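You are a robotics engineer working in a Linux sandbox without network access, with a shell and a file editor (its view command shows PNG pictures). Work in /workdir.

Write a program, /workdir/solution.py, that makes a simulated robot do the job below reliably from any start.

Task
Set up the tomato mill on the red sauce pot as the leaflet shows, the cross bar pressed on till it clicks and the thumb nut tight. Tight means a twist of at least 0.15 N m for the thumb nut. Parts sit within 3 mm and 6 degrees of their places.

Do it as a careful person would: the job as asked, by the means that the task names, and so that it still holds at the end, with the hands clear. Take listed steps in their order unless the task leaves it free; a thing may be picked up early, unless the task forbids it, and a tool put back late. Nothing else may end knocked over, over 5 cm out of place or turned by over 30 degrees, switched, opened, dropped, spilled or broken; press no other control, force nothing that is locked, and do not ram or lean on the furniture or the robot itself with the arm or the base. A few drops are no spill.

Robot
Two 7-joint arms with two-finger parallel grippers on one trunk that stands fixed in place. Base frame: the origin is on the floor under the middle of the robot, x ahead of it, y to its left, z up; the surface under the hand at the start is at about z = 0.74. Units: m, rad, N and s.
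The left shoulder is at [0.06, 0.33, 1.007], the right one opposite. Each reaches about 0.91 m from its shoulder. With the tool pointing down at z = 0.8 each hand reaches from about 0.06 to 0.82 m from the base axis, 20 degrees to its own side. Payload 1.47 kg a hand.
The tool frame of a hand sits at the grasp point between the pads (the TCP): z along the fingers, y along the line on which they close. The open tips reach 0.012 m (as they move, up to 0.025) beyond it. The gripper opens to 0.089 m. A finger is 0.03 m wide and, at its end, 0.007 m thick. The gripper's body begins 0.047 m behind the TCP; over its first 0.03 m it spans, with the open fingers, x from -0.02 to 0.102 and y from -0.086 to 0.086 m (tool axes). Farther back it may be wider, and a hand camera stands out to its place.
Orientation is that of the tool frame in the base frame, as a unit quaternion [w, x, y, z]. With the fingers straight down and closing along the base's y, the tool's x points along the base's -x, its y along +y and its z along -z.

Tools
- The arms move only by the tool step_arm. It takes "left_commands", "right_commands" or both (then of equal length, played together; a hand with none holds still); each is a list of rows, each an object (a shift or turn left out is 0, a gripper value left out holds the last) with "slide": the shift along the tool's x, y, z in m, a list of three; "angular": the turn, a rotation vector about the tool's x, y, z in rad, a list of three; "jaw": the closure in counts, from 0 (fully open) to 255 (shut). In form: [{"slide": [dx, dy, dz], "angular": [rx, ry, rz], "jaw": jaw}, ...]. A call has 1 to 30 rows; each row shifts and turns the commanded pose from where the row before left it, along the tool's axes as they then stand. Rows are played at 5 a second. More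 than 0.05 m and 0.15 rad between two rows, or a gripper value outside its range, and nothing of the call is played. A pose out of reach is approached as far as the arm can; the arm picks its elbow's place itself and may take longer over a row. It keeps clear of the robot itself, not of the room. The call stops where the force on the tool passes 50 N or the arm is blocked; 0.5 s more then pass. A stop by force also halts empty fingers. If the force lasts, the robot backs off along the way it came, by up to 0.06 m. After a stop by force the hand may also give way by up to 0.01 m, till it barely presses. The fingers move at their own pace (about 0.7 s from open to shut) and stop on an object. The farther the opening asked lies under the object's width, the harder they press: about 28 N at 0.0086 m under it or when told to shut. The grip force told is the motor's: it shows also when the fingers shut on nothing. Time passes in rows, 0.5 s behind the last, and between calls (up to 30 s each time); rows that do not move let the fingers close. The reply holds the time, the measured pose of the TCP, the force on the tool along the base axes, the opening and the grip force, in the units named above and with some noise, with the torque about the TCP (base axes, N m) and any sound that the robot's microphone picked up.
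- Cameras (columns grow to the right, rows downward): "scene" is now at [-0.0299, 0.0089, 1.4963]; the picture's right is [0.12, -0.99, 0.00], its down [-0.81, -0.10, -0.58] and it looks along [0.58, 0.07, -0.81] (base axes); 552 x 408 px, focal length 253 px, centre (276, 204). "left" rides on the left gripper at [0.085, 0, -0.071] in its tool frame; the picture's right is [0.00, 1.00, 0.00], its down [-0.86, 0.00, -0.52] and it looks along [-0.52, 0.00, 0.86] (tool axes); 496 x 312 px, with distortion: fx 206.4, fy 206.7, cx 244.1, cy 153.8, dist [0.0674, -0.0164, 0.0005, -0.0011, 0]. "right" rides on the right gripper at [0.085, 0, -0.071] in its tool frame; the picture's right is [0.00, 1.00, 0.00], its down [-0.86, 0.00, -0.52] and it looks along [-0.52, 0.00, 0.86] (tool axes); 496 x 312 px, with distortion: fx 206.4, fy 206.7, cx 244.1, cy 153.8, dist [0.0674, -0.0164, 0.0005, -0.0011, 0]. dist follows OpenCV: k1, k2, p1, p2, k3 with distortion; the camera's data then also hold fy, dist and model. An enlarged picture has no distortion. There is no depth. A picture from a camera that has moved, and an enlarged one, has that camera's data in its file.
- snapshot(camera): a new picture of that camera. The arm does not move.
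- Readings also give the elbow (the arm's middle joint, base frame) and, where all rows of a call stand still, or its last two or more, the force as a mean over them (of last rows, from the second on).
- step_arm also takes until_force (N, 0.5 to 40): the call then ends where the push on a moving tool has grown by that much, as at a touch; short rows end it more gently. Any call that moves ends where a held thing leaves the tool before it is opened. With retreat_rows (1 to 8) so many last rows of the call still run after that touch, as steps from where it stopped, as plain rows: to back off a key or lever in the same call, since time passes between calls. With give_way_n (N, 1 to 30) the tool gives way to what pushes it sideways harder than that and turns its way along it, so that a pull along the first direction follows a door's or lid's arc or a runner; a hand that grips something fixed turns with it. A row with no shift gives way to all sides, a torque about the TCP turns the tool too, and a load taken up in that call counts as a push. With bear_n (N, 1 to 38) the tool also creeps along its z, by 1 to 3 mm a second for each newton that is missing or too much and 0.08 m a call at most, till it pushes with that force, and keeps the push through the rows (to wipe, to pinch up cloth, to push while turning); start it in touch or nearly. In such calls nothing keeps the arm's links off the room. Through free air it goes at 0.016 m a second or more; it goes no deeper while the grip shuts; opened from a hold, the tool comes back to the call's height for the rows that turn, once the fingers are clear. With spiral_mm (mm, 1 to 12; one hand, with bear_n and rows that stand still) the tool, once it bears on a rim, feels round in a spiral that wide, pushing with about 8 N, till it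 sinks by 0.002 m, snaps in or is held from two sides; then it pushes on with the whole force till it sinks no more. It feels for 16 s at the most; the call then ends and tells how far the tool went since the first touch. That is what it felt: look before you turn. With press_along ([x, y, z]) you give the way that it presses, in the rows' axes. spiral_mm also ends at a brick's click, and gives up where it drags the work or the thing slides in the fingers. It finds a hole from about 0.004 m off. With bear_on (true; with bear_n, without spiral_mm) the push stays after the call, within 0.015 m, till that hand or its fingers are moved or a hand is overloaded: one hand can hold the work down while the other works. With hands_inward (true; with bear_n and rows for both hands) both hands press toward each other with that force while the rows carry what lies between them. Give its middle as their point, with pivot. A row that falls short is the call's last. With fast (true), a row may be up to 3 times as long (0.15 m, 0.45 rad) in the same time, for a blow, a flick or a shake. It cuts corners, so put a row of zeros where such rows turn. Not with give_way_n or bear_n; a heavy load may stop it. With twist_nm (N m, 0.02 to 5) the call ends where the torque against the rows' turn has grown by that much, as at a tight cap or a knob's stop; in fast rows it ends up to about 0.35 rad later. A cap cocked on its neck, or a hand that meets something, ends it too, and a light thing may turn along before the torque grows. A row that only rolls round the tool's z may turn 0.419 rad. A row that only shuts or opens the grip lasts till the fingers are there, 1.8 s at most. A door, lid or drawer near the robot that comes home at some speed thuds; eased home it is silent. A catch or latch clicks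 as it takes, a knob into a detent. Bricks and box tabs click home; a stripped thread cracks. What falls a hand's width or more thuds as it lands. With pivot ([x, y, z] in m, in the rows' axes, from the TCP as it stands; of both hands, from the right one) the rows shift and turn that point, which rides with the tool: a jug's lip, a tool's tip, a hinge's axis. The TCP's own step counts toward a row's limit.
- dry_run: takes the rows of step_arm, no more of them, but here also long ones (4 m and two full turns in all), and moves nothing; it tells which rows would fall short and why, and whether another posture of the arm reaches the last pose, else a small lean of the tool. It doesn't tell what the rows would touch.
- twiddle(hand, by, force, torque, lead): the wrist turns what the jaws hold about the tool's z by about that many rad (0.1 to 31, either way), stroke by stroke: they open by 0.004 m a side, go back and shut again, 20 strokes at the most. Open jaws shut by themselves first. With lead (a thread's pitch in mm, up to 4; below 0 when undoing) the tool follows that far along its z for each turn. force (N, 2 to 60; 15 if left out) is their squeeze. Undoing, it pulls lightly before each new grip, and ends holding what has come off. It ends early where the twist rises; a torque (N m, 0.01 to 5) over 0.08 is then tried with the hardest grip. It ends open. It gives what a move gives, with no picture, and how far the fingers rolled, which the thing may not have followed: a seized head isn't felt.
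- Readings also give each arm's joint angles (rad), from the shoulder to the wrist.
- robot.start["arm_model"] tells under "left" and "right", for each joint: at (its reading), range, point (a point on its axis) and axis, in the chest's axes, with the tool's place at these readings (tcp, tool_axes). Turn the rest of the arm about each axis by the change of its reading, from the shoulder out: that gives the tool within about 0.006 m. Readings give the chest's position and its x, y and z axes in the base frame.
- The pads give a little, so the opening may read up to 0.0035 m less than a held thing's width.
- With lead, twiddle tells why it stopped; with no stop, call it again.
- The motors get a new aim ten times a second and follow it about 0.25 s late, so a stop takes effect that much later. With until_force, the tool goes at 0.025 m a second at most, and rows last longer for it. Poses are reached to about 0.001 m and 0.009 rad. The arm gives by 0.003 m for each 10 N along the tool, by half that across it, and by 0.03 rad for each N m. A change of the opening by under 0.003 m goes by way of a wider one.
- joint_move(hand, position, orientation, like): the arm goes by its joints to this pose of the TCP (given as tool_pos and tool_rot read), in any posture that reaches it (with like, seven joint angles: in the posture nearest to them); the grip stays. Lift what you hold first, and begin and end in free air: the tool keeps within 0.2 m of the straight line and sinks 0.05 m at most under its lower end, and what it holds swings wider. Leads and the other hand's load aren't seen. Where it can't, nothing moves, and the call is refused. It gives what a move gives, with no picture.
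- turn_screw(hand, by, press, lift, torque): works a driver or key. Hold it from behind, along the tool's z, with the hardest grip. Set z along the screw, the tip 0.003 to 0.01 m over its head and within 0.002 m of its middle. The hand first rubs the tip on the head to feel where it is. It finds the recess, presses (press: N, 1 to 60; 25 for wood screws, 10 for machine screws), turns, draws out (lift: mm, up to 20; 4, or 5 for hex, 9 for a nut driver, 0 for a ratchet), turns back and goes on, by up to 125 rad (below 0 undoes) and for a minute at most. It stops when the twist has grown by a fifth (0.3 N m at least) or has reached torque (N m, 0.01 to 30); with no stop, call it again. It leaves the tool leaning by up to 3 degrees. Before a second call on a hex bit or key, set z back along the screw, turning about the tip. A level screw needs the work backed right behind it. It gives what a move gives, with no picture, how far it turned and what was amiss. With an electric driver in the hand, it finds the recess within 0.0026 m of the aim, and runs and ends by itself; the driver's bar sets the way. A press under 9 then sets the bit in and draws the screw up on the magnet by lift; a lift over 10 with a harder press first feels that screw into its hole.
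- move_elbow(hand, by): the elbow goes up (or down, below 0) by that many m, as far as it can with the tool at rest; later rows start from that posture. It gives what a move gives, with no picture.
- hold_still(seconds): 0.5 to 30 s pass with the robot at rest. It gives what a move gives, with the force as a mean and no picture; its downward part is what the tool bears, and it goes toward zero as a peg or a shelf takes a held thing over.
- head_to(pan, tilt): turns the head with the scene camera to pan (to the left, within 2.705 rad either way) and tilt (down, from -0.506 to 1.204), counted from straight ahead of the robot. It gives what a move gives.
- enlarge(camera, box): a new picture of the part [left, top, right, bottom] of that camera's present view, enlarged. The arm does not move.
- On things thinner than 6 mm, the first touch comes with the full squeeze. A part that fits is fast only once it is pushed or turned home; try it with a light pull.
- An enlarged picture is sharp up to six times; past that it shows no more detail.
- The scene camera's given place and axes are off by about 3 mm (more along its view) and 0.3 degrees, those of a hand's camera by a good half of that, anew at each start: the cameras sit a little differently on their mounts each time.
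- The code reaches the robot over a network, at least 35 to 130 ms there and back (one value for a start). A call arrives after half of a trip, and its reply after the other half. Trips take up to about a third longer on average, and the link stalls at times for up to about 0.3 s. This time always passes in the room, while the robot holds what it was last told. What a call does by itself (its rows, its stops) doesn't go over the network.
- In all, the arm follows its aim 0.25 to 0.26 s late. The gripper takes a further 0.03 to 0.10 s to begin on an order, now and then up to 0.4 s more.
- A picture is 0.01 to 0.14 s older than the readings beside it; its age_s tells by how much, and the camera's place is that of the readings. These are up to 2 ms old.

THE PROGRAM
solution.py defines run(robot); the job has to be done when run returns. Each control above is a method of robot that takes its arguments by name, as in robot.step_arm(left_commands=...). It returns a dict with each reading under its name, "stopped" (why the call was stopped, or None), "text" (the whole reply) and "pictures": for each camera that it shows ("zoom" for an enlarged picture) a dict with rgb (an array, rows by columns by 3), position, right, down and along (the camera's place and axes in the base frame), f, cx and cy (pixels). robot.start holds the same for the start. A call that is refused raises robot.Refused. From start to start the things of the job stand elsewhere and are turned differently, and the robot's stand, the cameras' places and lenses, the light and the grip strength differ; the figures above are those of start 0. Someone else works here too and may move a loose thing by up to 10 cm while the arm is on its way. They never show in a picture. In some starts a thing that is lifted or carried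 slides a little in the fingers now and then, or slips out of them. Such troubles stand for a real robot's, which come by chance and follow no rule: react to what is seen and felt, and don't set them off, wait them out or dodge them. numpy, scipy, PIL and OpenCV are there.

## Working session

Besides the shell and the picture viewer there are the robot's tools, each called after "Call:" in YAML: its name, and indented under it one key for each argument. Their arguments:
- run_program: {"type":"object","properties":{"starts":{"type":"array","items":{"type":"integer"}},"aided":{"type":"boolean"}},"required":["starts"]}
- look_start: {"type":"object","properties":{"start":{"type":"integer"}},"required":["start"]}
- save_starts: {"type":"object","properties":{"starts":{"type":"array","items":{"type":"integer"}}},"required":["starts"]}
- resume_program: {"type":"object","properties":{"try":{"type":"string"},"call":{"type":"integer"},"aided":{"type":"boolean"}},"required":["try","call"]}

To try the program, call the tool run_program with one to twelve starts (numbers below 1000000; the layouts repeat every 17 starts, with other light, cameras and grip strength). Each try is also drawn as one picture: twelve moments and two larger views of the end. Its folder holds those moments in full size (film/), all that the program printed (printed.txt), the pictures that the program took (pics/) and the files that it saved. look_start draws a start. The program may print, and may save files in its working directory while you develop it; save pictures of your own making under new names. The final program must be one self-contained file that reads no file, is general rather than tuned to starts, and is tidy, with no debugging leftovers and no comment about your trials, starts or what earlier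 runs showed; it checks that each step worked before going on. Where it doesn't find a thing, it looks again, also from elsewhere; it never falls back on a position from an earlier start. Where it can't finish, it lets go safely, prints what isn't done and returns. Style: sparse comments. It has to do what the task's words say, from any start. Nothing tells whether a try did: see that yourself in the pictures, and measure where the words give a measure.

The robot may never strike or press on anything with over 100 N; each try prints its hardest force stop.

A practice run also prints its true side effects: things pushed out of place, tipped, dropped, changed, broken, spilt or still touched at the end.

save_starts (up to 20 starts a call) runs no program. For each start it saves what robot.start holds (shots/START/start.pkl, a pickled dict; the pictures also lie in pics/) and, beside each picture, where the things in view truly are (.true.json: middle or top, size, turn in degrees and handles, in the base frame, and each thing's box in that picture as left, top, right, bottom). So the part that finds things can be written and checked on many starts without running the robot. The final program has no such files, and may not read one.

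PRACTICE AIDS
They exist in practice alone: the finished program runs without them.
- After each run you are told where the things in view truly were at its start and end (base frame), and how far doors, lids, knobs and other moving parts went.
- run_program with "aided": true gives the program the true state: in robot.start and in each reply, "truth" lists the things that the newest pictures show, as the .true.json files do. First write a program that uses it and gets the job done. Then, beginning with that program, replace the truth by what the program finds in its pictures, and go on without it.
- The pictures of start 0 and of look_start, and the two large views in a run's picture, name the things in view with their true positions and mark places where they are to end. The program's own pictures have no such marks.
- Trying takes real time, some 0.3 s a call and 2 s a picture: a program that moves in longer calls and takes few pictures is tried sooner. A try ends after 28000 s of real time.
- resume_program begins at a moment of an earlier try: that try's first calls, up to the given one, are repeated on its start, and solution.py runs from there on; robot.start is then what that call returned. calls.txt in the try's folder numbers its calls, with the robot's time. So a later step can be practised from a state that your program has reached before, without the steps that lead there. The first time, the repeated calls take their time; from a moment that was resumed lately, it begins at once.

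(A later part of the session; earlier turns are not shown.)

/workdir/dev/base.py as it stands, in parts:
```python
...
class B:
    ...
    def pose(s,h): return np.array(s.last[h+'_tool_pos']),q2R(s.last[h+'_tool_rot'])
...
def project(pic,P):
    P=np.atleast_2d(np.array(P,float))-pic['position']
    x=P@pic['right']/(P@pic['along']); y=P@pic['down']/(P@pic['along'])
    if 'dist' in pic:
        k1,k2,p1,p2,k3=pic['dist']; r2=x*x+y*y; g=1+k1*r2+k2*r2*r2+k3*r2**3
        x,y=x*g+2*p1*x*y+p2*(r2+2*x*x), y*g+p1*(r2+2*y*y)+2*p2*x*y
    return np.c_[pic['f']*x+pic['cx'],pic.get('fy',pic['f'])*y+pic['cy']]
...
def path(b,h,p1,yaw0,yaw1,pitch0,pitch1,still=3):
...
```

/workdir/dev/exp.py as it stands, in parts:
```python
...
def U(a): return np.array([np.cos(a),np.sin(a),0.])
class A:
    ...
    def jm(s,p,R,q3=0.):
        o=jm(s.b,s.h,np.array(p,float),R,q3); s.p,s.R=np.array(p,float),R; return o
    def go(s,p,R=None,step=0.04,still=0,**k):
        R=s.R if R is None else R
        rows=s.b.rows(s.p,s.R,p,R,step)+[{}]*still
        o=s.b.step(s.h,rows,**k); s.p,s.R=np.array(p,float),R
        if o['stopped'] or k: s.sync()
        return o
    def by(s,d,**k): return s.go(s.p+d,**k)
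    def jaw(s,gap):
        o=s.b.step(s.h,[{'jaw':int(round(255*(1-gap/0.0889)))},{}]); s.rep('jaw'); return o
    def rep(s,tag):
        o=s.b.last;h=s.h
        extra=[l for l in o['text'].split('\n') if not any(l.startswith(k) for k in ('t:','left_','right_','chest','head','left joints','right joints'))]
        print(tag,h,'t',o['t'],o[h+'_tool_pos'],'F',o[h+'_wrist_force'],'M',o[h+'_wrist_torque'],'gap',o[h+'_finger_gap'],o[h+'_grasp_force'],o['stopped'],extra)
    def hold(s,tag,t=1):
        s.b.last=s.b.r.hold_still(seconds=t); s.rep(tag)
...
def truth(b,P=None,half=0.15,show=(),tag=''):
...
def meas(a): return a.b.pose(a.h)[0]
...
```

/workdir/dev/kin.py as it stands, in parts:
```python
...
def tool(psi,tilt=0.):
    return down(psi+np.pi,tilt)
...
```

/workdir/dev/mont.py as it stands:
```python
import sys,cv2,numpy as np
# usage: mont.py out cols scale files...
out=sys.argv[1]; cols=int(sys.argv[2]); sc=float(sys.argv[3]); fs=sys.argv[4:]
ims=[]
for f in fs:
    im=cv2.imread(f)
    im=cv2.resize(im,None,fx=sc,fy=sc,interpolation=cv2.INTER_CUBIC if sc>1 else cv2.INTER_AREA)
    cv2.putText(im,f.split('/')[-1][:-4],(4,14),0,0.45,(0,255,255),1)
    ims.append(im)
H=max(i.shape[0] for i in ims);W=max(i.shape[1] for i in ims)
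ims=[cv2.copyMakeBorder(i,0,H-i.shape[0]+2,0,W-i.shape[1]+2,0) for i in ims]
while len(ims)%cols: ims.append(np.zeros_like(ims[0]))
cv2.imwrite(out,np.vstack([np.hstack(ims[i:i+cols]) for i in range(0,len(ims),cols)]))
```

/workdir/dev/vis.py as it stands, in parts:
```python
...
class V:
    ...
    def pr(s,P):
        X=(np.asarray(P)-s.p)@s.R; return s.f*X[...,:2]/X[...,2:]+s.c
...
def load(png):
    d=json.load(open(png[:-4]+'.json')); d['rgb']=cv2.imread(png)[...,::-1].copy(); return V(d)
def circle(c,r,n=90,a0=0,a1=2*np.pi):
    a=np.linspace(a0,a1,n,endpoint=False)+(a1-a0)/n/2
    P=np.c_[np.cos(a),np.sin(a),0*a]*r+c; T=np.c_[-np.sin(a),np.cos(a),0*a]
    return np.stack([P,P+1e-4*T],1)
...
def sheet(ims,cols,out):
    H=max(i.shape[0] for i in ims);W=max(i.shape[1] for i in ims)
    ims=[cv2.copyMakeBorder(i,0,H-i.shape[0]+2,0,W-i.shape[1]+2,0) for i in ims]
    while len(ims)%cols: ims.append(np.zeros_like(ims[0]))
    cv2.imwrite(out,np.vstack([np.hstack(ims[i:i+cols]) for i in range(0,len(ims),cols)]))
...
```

View /workdir/pics/a.png

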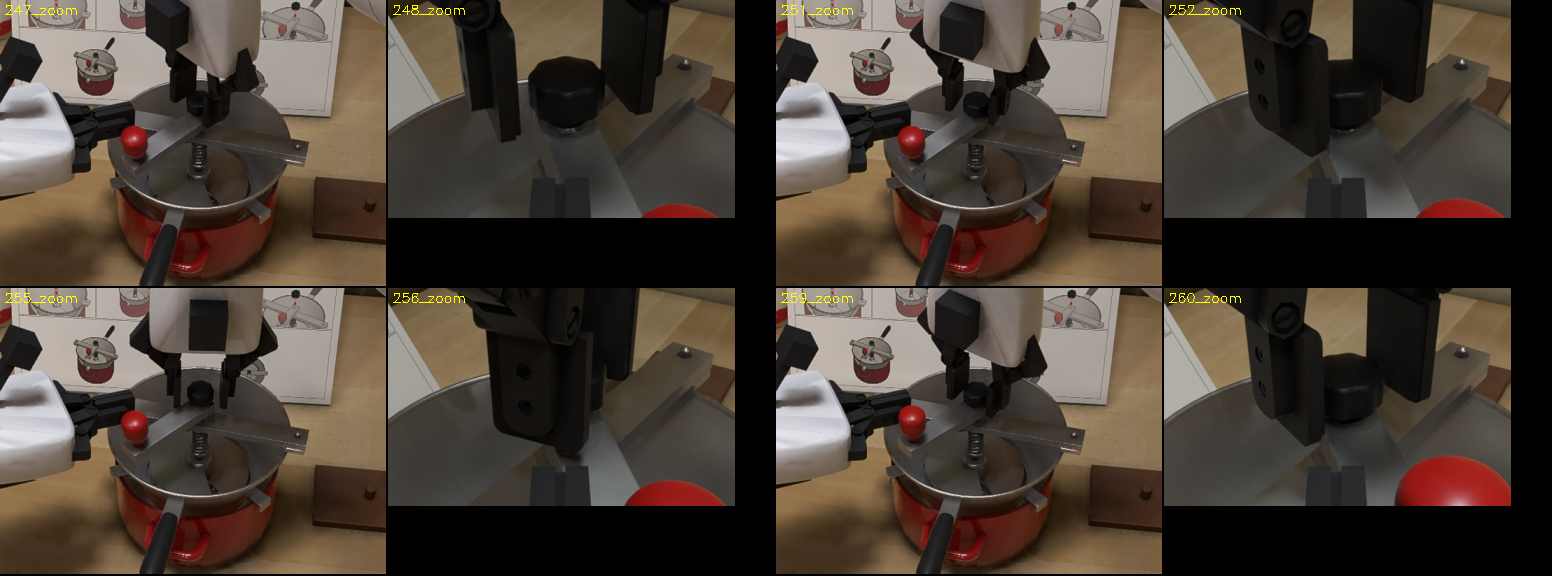

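```bash
cd /workdir
cat > dev/run1.py <<'EOF'
def run(robot):
    b=B(robot); L=A(b,'left'); Rr=A(b,'right')
    L.jm([0.30,0.42,1.28],tool(0.2))
    p,R=b.pose('right')
    if p[1]<-0.3: Rr.go([p[0],-0.29,p[2]+0.05])
    Rr.jm([0.42,-0.2,1.05],tool(0.1),0.3)
    out=[]
    def shot(cam):
        out.append((cam,b.last,robot.snapshot(camera=cam)['pictures'][cam])); pickle.dump(out,open('shape.pkl','wb'))
    for pan,tilt in ((-1.5,0.7),(-0.7,0.7),(-0.3,0.9)):
        b.last=robot.head_to(pan=pan,tilt=tilt); shot('scene')
    L.jm([0.42,0.12,1.05],tool(-np.pi/2,np.radians(115))); shot('left'); Rr.jaw(0.03); shot('left')
    Rr.jm([0.42,-0.2,1.05],tool(np.pi/2),0.3); shot('left');  Rr.jm([0.42,-0.2,1.05],tool(-np.pi/2),0.3); shot('left'); Rr.jaw(0.0889); shot('left'); shot('scene')
    L.jm([0.35,0.15,1.25],tool(-np.pi/2-0.5,np.radians(115))); shot('left')
    L.jm([0.4,0.25,1.05],tool(0))
    Rr.jaw(0); R=tool(-np.pi/2,np.radians(60))
    Rr.jm([0.45,-0.33,0.9],R,0.5); Rr.rep('wall')
    for i in range(3):
        o=Rr.by(np.array([0,-0.07,0]),step=0.005,until_force=3)
        if o['stopped']: break
    Rr.hold('wall'); print('tip',meas(Rr)+R[:,2]*0.025,R[:,0]); Rr.by(np.array([0,0.1,0.05]))
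    Rr.jm([0.30,-0.25,1.25],tool(0.1),0.3)
    T=truth(b,show=('pot',)); c=np.array(T['pot']['centre'])*[1,1,0]
    a=np.radians(135); R=tool(a-np.pi/2-np.pi/2*0,0); R=tool(np.radians(45)); p=c+U(a)*0.088+Z*0.835
    L.jm(p+Z*0.1,R); L.jaw(0.04); L.go(p,still=2); L.jaw(0); L.by(Z*0.003,still=3); L.rep('lift3')
    for i in range(3):
        L.by(np.array([-0.04,-0.01,0]),step=0.01,still=1); L.rep('drag'); truth(b,c,half=0.2,show=('pot',))
    L.jaw(0.04); L.by(Z*0.1)
EOF
cat dev/base.py dev/kin.py dev/exp.py dev/run1.py > solution.py
```

```text
(no output)
```

Call:
run_program:
  starts: [29]
  aided: true

```text
start 29: the program crashed; ended at 23 s after 19 calls; force stops 0; side effects: none; picture: runs/021_start29/film.png
truly, at the start (base frame, m): sauce pot middle [0.725, 0.113, 0.79], turned 180.0 degrees; mill bowl middle [0.557, 0.397, 0.788], turned -67.0 degrees; sieve disc middle [0.475, -0.065, 0.751], turned -133.0 degrees; mill paddle middle [0.814, -0.062, 0.801], turned -151.0 degrees; coil spring middle [0.698, -0.289, 0.748], turned -1.0 degrees; mill crank middle [0.505, -0.22, 0.765], turned 0.0 degrees; cross bar middle [0.646, -0.32, 0.744], turned -4.0 degrees; thumb nut middle [0.574, -0.38, 0.75], turned -8.0 degrees
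truly, at the end (base frame, m): sauce pot middle [0.725, 0.113, 0.79], turned 180.0 degrees; mill bowl middle [0.557, 0.397, 0.788], turned -67.0 degrees; sieve disc middle [0.475, -0.065, 0.751], turned -133.0 degrees; mill paddle middle [0.814, -0.062, 0.801], turned -151.0 degrees; coil spring middle [0.698, -0.289, 0.748], turned -1.0 degrees; mill crank middle [0.505, -0.22, 0.765], turned 0.0 degrees; cross bar middle [0.646, -0.32, 0.744], turned -4.0 degrees; thumb nut middle [0.574, -0.38, 0.75], turned -8.0 degrees
left jm err mm [-0.4  0.5  0.4] mrad [ 0.4 -4.   0.3] [-0. -0.  0.  0.  0. -0. -0.] None t 3.3
right jm err mm [ 0.4 -0.3  0.1] mrad [-0.1  2.   0. ] [-0.01 -0.    0.01 -0.    0.    0.   -0.  ] None t 7.0
no ik [0.42 0.12 1.05]
jaw right t 14.0 [0.4204, -0.2002, 1.0501] F [-0.4, -0.3, -1.4] M [-0.01, 0.03, 0.01] gap 0.0297 0.1 None []
right jm err mm [-0.1 -0.3  0.4] mrad [ 1.4 -1.4  0. ] [ 0.05  0.   -0.04  0.   -0.02 -0.    0.01] None t 16.4
right jm err mm [0.2 0.  0. ] mrad [ 2.8 -0.  -2.8] [-0.01 -0.    0.01  0.    0.   -0.   -0.  ] None t 20.8
jaw right t 22.3 [0.4202, -0.1999, 1.0501] F [-1.4, -0.3, 0.8] M [0.01, 0.01, -0.01] gap 0.0883 0.1 None []
Traceback (most recent call last):
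  File "solution.py", line 349, in run
    L.jm([0.35,0.15,1.25],tool(-np.pi/2-0.5,np.radians(115))); shot('left')
    ~~~~^^^^^^^^^^^^^^^^^^^^^^^^^^^^^^^^^^^^^^^^^^^^^^^^^^^^^
  File "solution.py", line 124, in jm
    o=jm(s.b,s.h,np.array(p,float),R,q3); s.p,s.R=np.array(p,float),R; return o
  File "solution.py", line 113, in jm
    b.last=o=b.r.joint_move(hand=h,position=[float(x) for x in p],orientation=R2q(R),like=q.tolist())
             ~~~~~~~~~~~~~~^^^^^^^^^^^^^^^^^^^^^^^^^^^^^^^^^^^^^^^^^^^^^^^^^^^^^^^^^^^^^^^^^^^^^^^^^^
Refused: it found no way there; nothing moved
```

```bash
cd /workdir; d=$(ls -d runs/* | tail -1); cat $d/printed.txt | cut -c1-170 | grep -v "jm err" | head -20; python3 dev/mont.py pics/a.png 3 1 $(ls $d/pics/*.png | grep -v 000_ | head -10)
```

```text
no ik [0.42 0.12 1.05]
jaw right t 14.0 [0.4204, -0.2002, 1.0501] F [-0.4, -0.3, -1.4] M [-0.01, 0.03, 0.01] gap 0.0297 0.1 None []
jaw right t 22.3 [0.4202, -0.1999, 1.0501] F [-1.4, -0.3, 0.8] M [0.01, 0.01, -0.01] gap 0.0883 0.1 None []
Traceback (most recent call last):
  File "solution.py", line 349, in run
    L.jm([0.35,0.15,1.25],tool(-np.pi/2-0.5,np.radians(115))); shot('left')
    ~~~~^^^^^^^^^^^^^^^^^^^^^^^^^^^^^^^^^^^^^^^^^^^^^^^^^^^^^
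  File "solution.py", line 124, in jm
    o=jm(s.b,s.h,np.array(p,float),R,q3); s.p,s.R=np.array(p,float),R; return o
  File "solution.py", line 113, in jm
    b.last=o=b.r.joint_move(hand=h,position=[float(x) for x in p],orientation=R2q(R),like=q.tolist())
             ~~~~~~~~~~~~~~^^^^^^^^^^^^^^^^^^^^^^^^^^^^^^^^^^^^^^^^^^^^^^^^^^^^^^^^^^^^^^^^^^^^^^^^^^
```

View /workdir/pics/a.png

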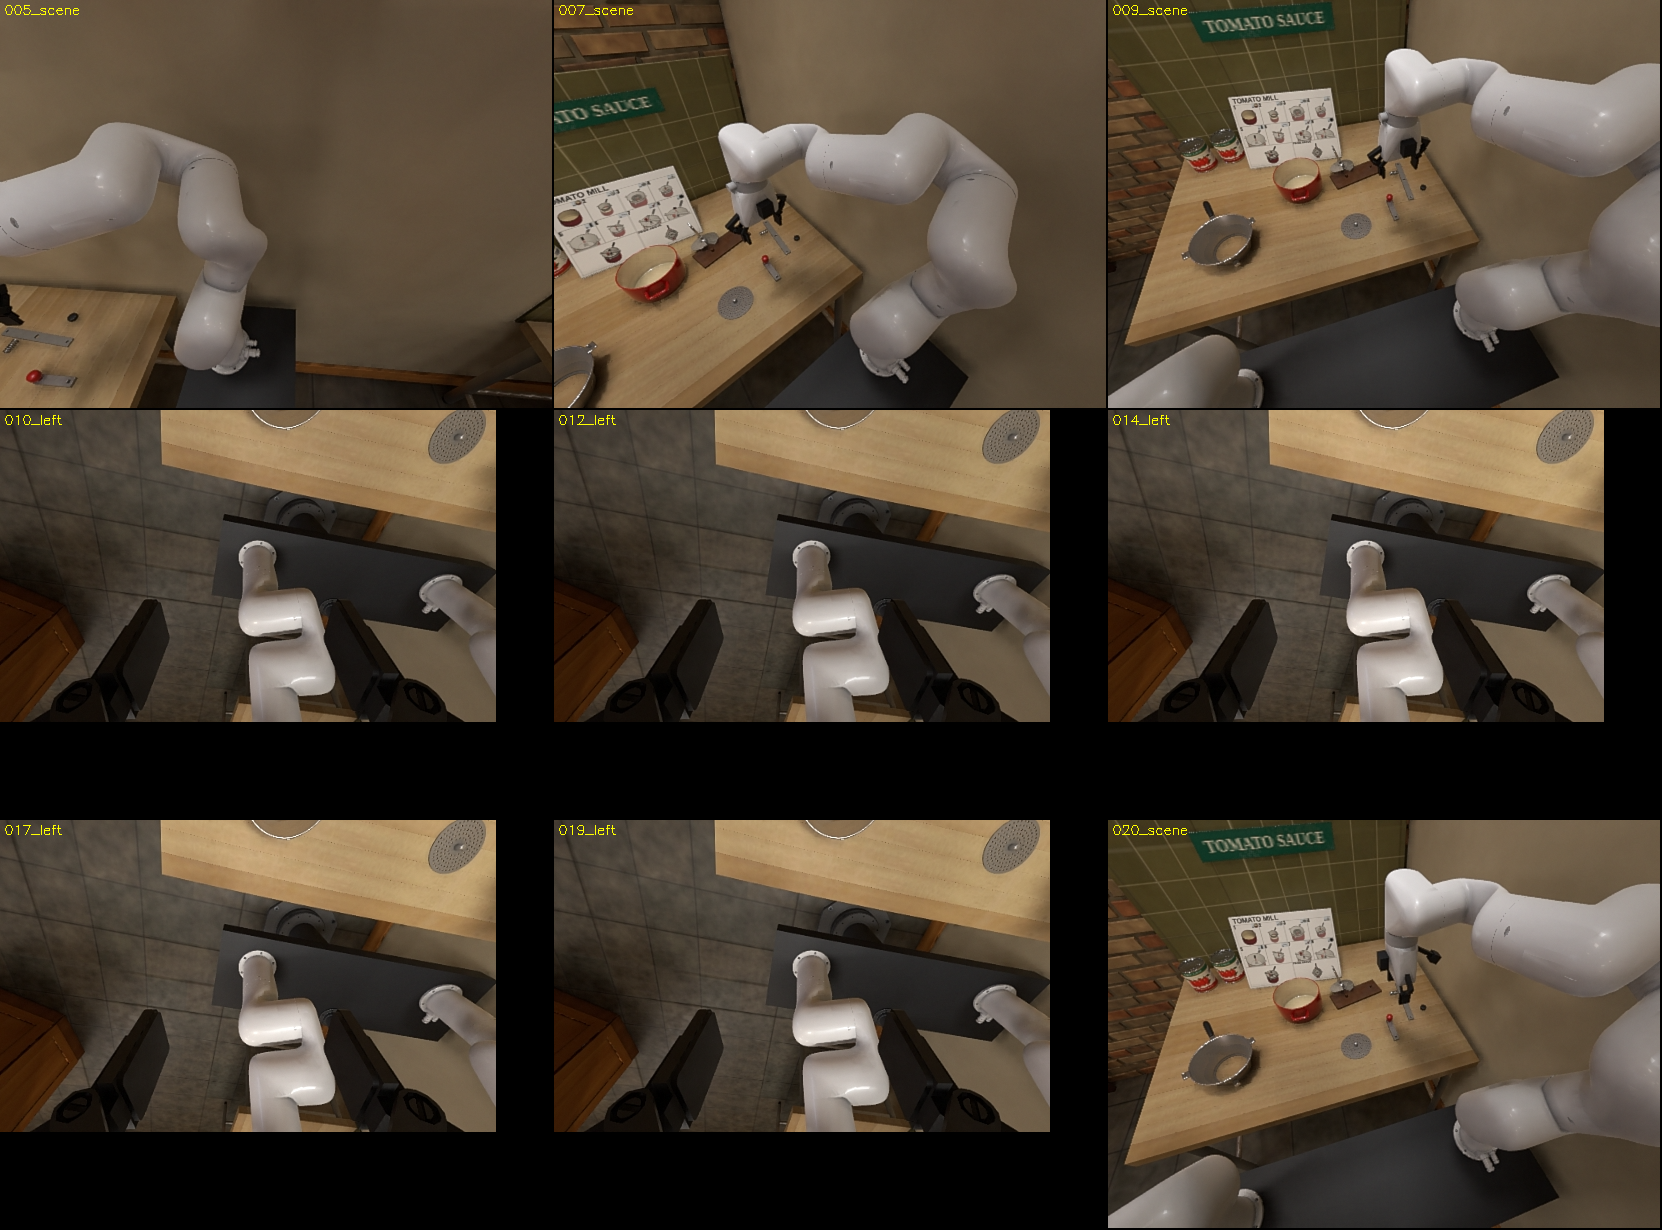

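```bash
cd /workdir; python3 - <<'EOF'
s=open('dev/run1.py').read()
s=s.replace("L.jm([0.42,0.12,1.05],tool(-np.pi/2,np.radians(115)))","L.jm([0.42,0.05,1.17],tool(-np.pi/2,np.radians(88)))")
s=s.replace("    L.jm([0.35,0.15,1.25],tool(-np.pi/2-0.5,np.radians(115))); shot('left')\n","")
s=s.replace("    for pan,tilt in ((-1.5,0.7),(-0.7,0.7),(-0.3,0.9)):","    for pan,tilt in ((-1.3,0.7),(-0.3,0.9)):")
open('dev/run1.py','w').write(s)
EOF
cat dev/base.py dev/kin.py dev/exp.py dev/run1.py > solution.py
```

```text
(no output)
```

Call:
run_program:
  starts: [29]
  aided: true

```text
start 29: the program ran to its end; ended at 61 s after 40 calls; force stops 0; side effects: none; picture: runs/022_start29/film.png
truly, at the start (base frame, m): sauce pot middle [0.725, 0.113, 0.79], turned 180.0 degrees; mill bowl middle [0.557, 0.397, 0.788], turned -67.0 degrees; sieve disc middle [0.475, -0.065, 0.751], turned -133.0 degrees; mill paddle middle [0.814, -0.062, 0.801], turned -151.0 degrees; coil spring middle [0.698, -0.289, 0.748], turned -1.0 degrees; mill crank middle [0.505, -0.22, 0.765], turned 0.0 degrees; cross bar middle [0.646, -0.32, 0.744], turned -4.0 degrees; thumb nut middle [0.574, -0.38, 0.75], turned -8.0 degrees
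truly, at the end (base frame, m): sauce pot middle [0.607, 0.09, 0.79], turned -179.0 degrees; mill bowl middle [0.557, 0.397, 0.788], turned -67.0 degrees; sieve disc middle [0.475, -0.065, 0.751], turned -133.0 degrees; mill paddle middle [0.814, -0.062, 0.801], turned -151.0 degrees; mill crank middle [0.505, -0.22, 0.765], turned 0.0 degrees; cross bar middle [0.646, -0.32, 0.744], turned -4.0 degrees; thumb nut middle [0.574, -0.38, 0.75], turned -8.0 degrees; drying board middle [0.744, -0.126, 0.754], turned -76.0 degrees
-0. -0.  0.] None t 3.3
right jm err mm [-0.3  0.  -0.4] mrad [2.  0.1 2. ] [-0.02 -0.    0.02  0.    0.01 -0.   -0.01] None t 7.0
left jm err mm [-0.3 -0.4  0. ] mrad [-0.9 -0.   2. ] [-0.02 -0.    0.02  0.    0.01  0.01 -0.  ] None t 13.8
jaw right t 15.3 [0.4196, -0.2002, 1.0499] F [0.2, -0.7, 0.3] M [0.01, -0.01, 0.0] gap 0.0295 0.1 None []
right jm err mm [-0.4  0.4 -0.1] mrad [0.  0.  5.7] [ 0.06  0.   -0.05  0.   -0.02 -0.    0.01] None t 17.7
right jm err mm [-0.2 -0.1  0.2] mrad [ 1.4 -1.4 -2.8] [-0.02 -0.    0.02  0.    0.01 -0.   -0.01] None t 22.1
jaw right t 23.5 [0.4197, -0.2, 1.0502] F [-0.2, -0.7, -0.1] M [-0.01, 0.0, 0.0] gap 0.0884 0.1 None []
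left jm err mm [ 0.5  0.7 -0.1] mrad [0. 0. 6.] [-0.02  0.    0.01 -0.    0.01  0.   -0.  ] None t 27.1
jaw right t 28.7 [0.4197, -0.2, 1.0501] F [-0.4, 0.4, -0.1] M [-0.01, -0.02, -0.04] gap 0.0 21.0 None []
right jm err mm [ 0.3  0.1 -0.1] mrad [-1.6  2.1 -7.7] [ 0.06 -0.   -0.07 -0.    0.01 -0.   -0.01] None t 30.7
wall right t 30.7 [0.4503, -0.3299, 0.8999] F [-0.5, 0.1, 0.8] M [-0.01, -0.01, 0.03] gap 0.0 20.6 None []
wall right t 40.4 [0.4502, -0.4715, 0.8999] F [-1.1, -0.1, -0.1] M [0.01, 0.01, -0.03] gap 0.0 21.1 None []
tip [ 0.4502     -0.49315064  0.8874    ] [-1.11022302e-16 -5.00000000e-01  8.66025404e-01]
right jm err mm [-0.3  0.   0.6] mrad [-2.  -0.1  0. ] [ 0.02  0.   -0.01 -0.   -0.01  0.    0.01] None t 45.1
     pot [0.725, 0.113, 0.79] yaw 180.0 tilt 0 [0.74, 0.84]
left jm err mm [0.  0.3 0. ] mrad [-4.5  0.3  0.5] [ 0.01 -0.   -0.02  0.    0.02 -0.   -0.01] None t 47.0
jaw left t 48.4 [0.6625, 0.175, 0.9353] F [0.7, -0.2, -0.2] M [-0.01, 0.03, 0.02] gap 0.0398 0.1 None []
jaw left t 51.4 [0.661, 0.1738, 0.8359] F [2.6, -1.7, 0.0] M [-0.03, -0.02, 0.09] gap 0.0053 25.2 None []
lift3 left t 52.7 [0.661, 0.1739, 0.8359] F [3.7, -3.1, -5.5] M [-0.03, -0.14, 0.12] gap 0.0053 25.5 None []
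drag left t 54.5 [0.6238, 0.1682, 0.836] F [5.1, 0.5, -4.7] M [-0.03, -0.08, 0.42] gap 0.0053 24.8 None []
     pot [0.687, 0.11, 0.79] yaw -179.0 tilt 0 [0.74, 0.84]
drag left t 56.3 [0.5831, 0.1597, 0.8362] F [3.9, 2.1, -3.2] M [0.15, -0.16, 0.4] gap 0.0053 25.2 None []
     pot [0.646, 0.101, 0.79] yaw -179.0 tilt 0 [0.74, 0.84]
drag left t 58.2 [0.5434, 0.1484, 0.8359] F [4.7, 0.6, -5.0] M [0.21, -0.25, 0.41] gap 0.0053 25.0 None []
     pot [0.607, 0.09, 0.79] yaw -179.0 tilt 0 [0.74, 0.84]
jaw left t 60.1 [0.5434, 0.1484, 0.8359] F [0.0, 0.0, 0.8] M [0.0, -0.03, -0.01] gap 0.0399 0.1 None []
```

```bash
cd /workdir; d=$(ls -d runs/* | tail -1); python3 dev/mont.py pics/a.png 3 1 $(ls $d/pics/*left.png | grep -v 000_ | head -10)
```

```text
(no output)
```

View /workdir/pics/a.png

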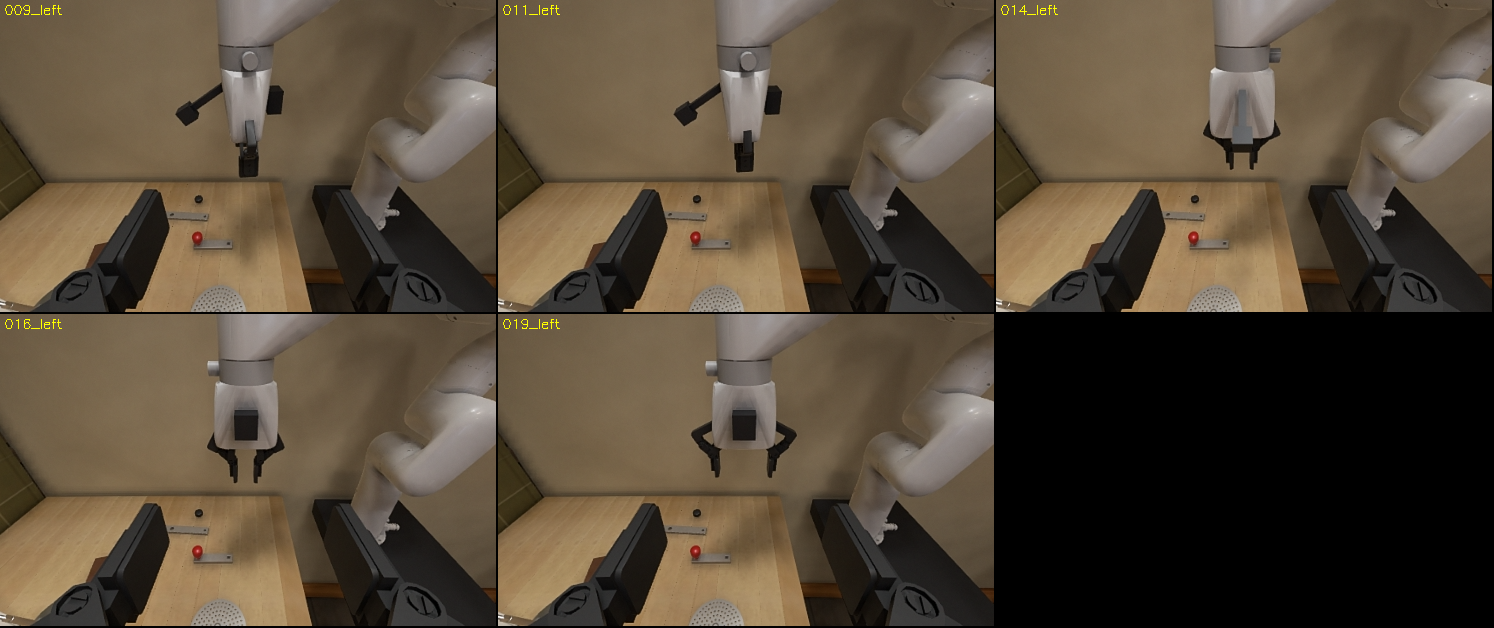

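```bash
cd /workdir
cat > /tmp/a.py <<'EOF'
exec(open('/workdir/dev/base.py').read()); exec(open('/workdir/dev/kin.py').read())
S=pickle.load(open('runs/022_start29/shape.pkl','rb'))
ims=[]
for cam,last,pic in S:
    if cam!='left': continue
    p=np.array(last['right_tool_pos']); 
    xs=np.arange(0.13,-0.13,-0.0008); zs=np.arange(0.2,-0.04,-0.0008)
    G=np.stack(np.meshgrid(xs,zs),-1); P=p+G[...,:1]*[1,0,0]+G[...,1:]*[0,0,1]
    u=project(pic,P.reshape(-1,3)).reshape(*G.shape).astype(np.float32)
    im=cv2.remap(pic['rgb'][...,::-1],u[...,0],u[...,1],cv2.INTER_CUBIC); im=cv2.resize(im,None,fx=1.6,fy=1.6)
    for x in np.arange(-0.12,0.121,0.02):
        for z in np.arange(-0.02,0.19,0.02): cv2.circle(im,(int((0.13-x)/0.0005),int((0.2-z)/0.0005)),1 if abs(x)>1e-6 and abs(z)>1e-6 else 2,(0,255,0),-1)
    ims.append(im)
cv2.imwrite('pics/a.png',np.hstack([ims[1],ims[3],ims[4]]))
import sys; sys.path.insert(0,'dev'); from vis import *
for st in (29,17):
    import glob
    s=pickle.load(open(glob.glob('runs/00[89]_start%d/survey.pkl'%st)[0],'rb'))
    for t in s['tiles']:
        v=V(t); ys=np.arange(-0.55,-0.43,0.001); xs=np.arange(0.3,0.8,0.005)
        P=np.stack([*np.meshgrid(xs,ys),np.full((len(ys),len(xs)),0.74)],-1); u=v.pr(P).astype(np.float32)
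        ok=((u[...,0]>0)&(u[...,0]<551)&(u[...,1]>0)&(u[...,1]<407)).all(0)
        if ok.sum()>10:
            g=cv2.remap(v.im[...,0],u[...,0],u[...,1],cv2.INTER_LINEAR)[:,ok]; g=np.median(g,1); d=np.diff(g); print(st,ys[np.argmax(d)].round(3),d.max().round(1),ys[np.argmin(g)].round(3),xs[ok].mean().round(2),g[::6].round())
EOF
python3 /tmp/a.py
```

```text
29 -0.483 4.7 -0.485 0.65 [38. 38. 38. 38. 37. 36. 34. 32. 28. 22. 20. 20. 33. 34. 36. 37. 38. 38.
 39. 39. 39.]
29 -0.482 5.1 -0.487 0.6 [38. 38. 38. 38. 37. 36. 35. 32. 28. 22. 20. 19. 33. 35. 36. 38. 39. 39.
 39. 40. 40.]
29 -0.483 4.7 -0.485 0.62 [38. 38. 38. 38. 37. 36. 34. 32. 28. 22. 20. 19. 33. 35. 36. 37. 38. 39.
 39. 39. 39.]
29 -0.482 5.1 -0.484 0.52 [38. 38. 38. 38. 37. 36. 35. 32. 28. 22. 20. 19. 33. 35. 36. 38. 39. 39.
 39. 39. 39.]
17 -0.487 4.2 -0.489 0.65 [36. 36. 36. 36. 35. 34. 32. 28. 23. 21. 19. 32. 33. 33. 35. 36. 35. 36.
 36. 36. 36.]
17 -0.487 4.8 -0.491 0.59 [36. 36. 36. 36. 35. 34. 32. 29. 23. 21. 19. 31. 33. 34. 36. 36. 36. 36.
 36. 37. 37.]
17 -0.487 4.6 -0.489 0.62 [36. 36. 36. 36. 35. 33. 31. 28. 22. 20. 19. 31. 32. 33. 34. 35. 35. 35.
 35. 36. 36.]
17 -0.486 4.7 -0.491 0.52 [36. 36. 36. 35. 34. 33. 31. 28. 22. 20. 19. 30. 32. 32. 34. 35. 35. 35.
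 36. 36. 36.]
```

View /workdir/pics/a.png

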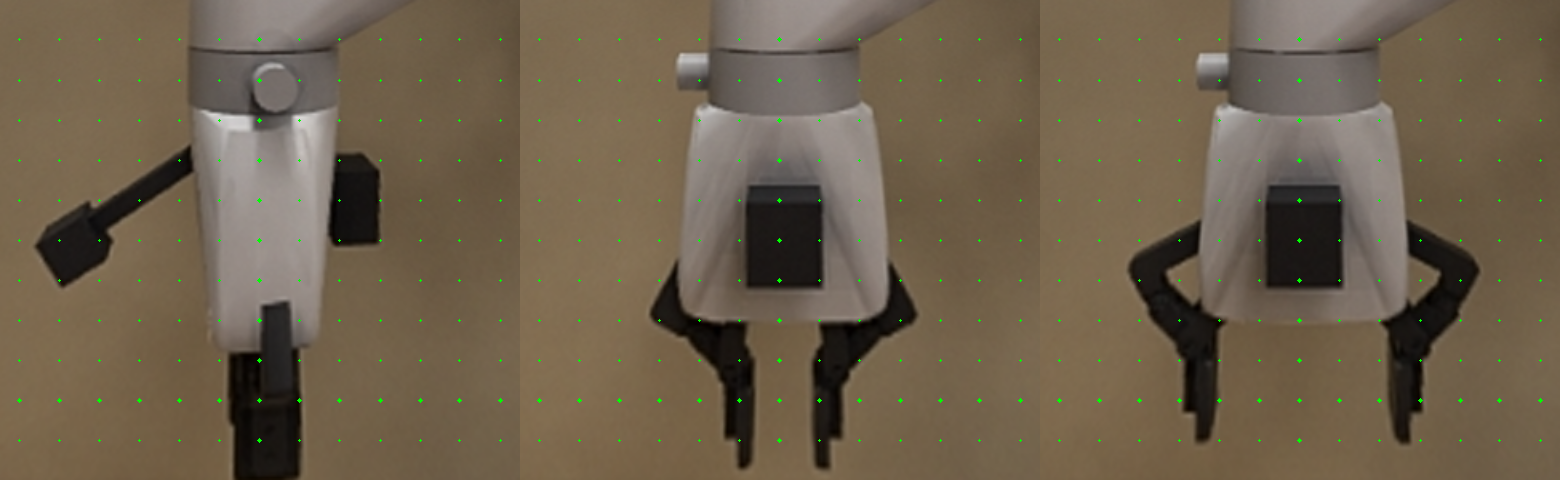

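```bash
cd /workdir
cat > dev/sv.py <<'EOF'
import pickle,glob,numpy as np,cv2,sys
sys.path.insert(0,'/workdir/dev')
from vis import *
def survey(k):
    return pickle.load(open(glob.glob('/workdir/runs/00[89]_start%d/survey.pkl'%(k+17))[0],'rb'))
def ortho(s,res=0.001,z=0.74,x0=0.2,x1=0.95,y0=-0.72,y1=0.62):
    xs=np.arange(x1,x0,-res); ys=np.arange(y1,y0,-res)
    P=np.stack([*np.meshgrid(xs,ys,indexing='ij'),np.full((len(xs),len(ys)),z)],-1)
    out=np.zeros(P.shape[:2]+(3,),np.uint8); best=np.zeros(P.shape[:2])
    for t in s['tiles']:
        v=V(t); u=v.pr(P).astype(np.float32); w=np.minimum(np.minimum(u[...,0],551-u[...,0]),np.minimum(u[...,1],407-u[...,1]))
        im=cv2.remap(v.rgb,u[...,0],u[...,1],cv2.INTER_LINEAR); m=w>best; out[m]=im[m]; best[m]=w[m]
    return out
EOF
python3 - <<'EOF'
import sys; sys.path.insert(0,'/workdir/dev')
from sv import *
ims=[ortho(survey(k),0.0016)[...,::-1].copy() for k in (1,4,5,8,10,16)]
sheet(ims,2,'/workdir/pics/a.png')
EOF
```

```text
(no output)
```

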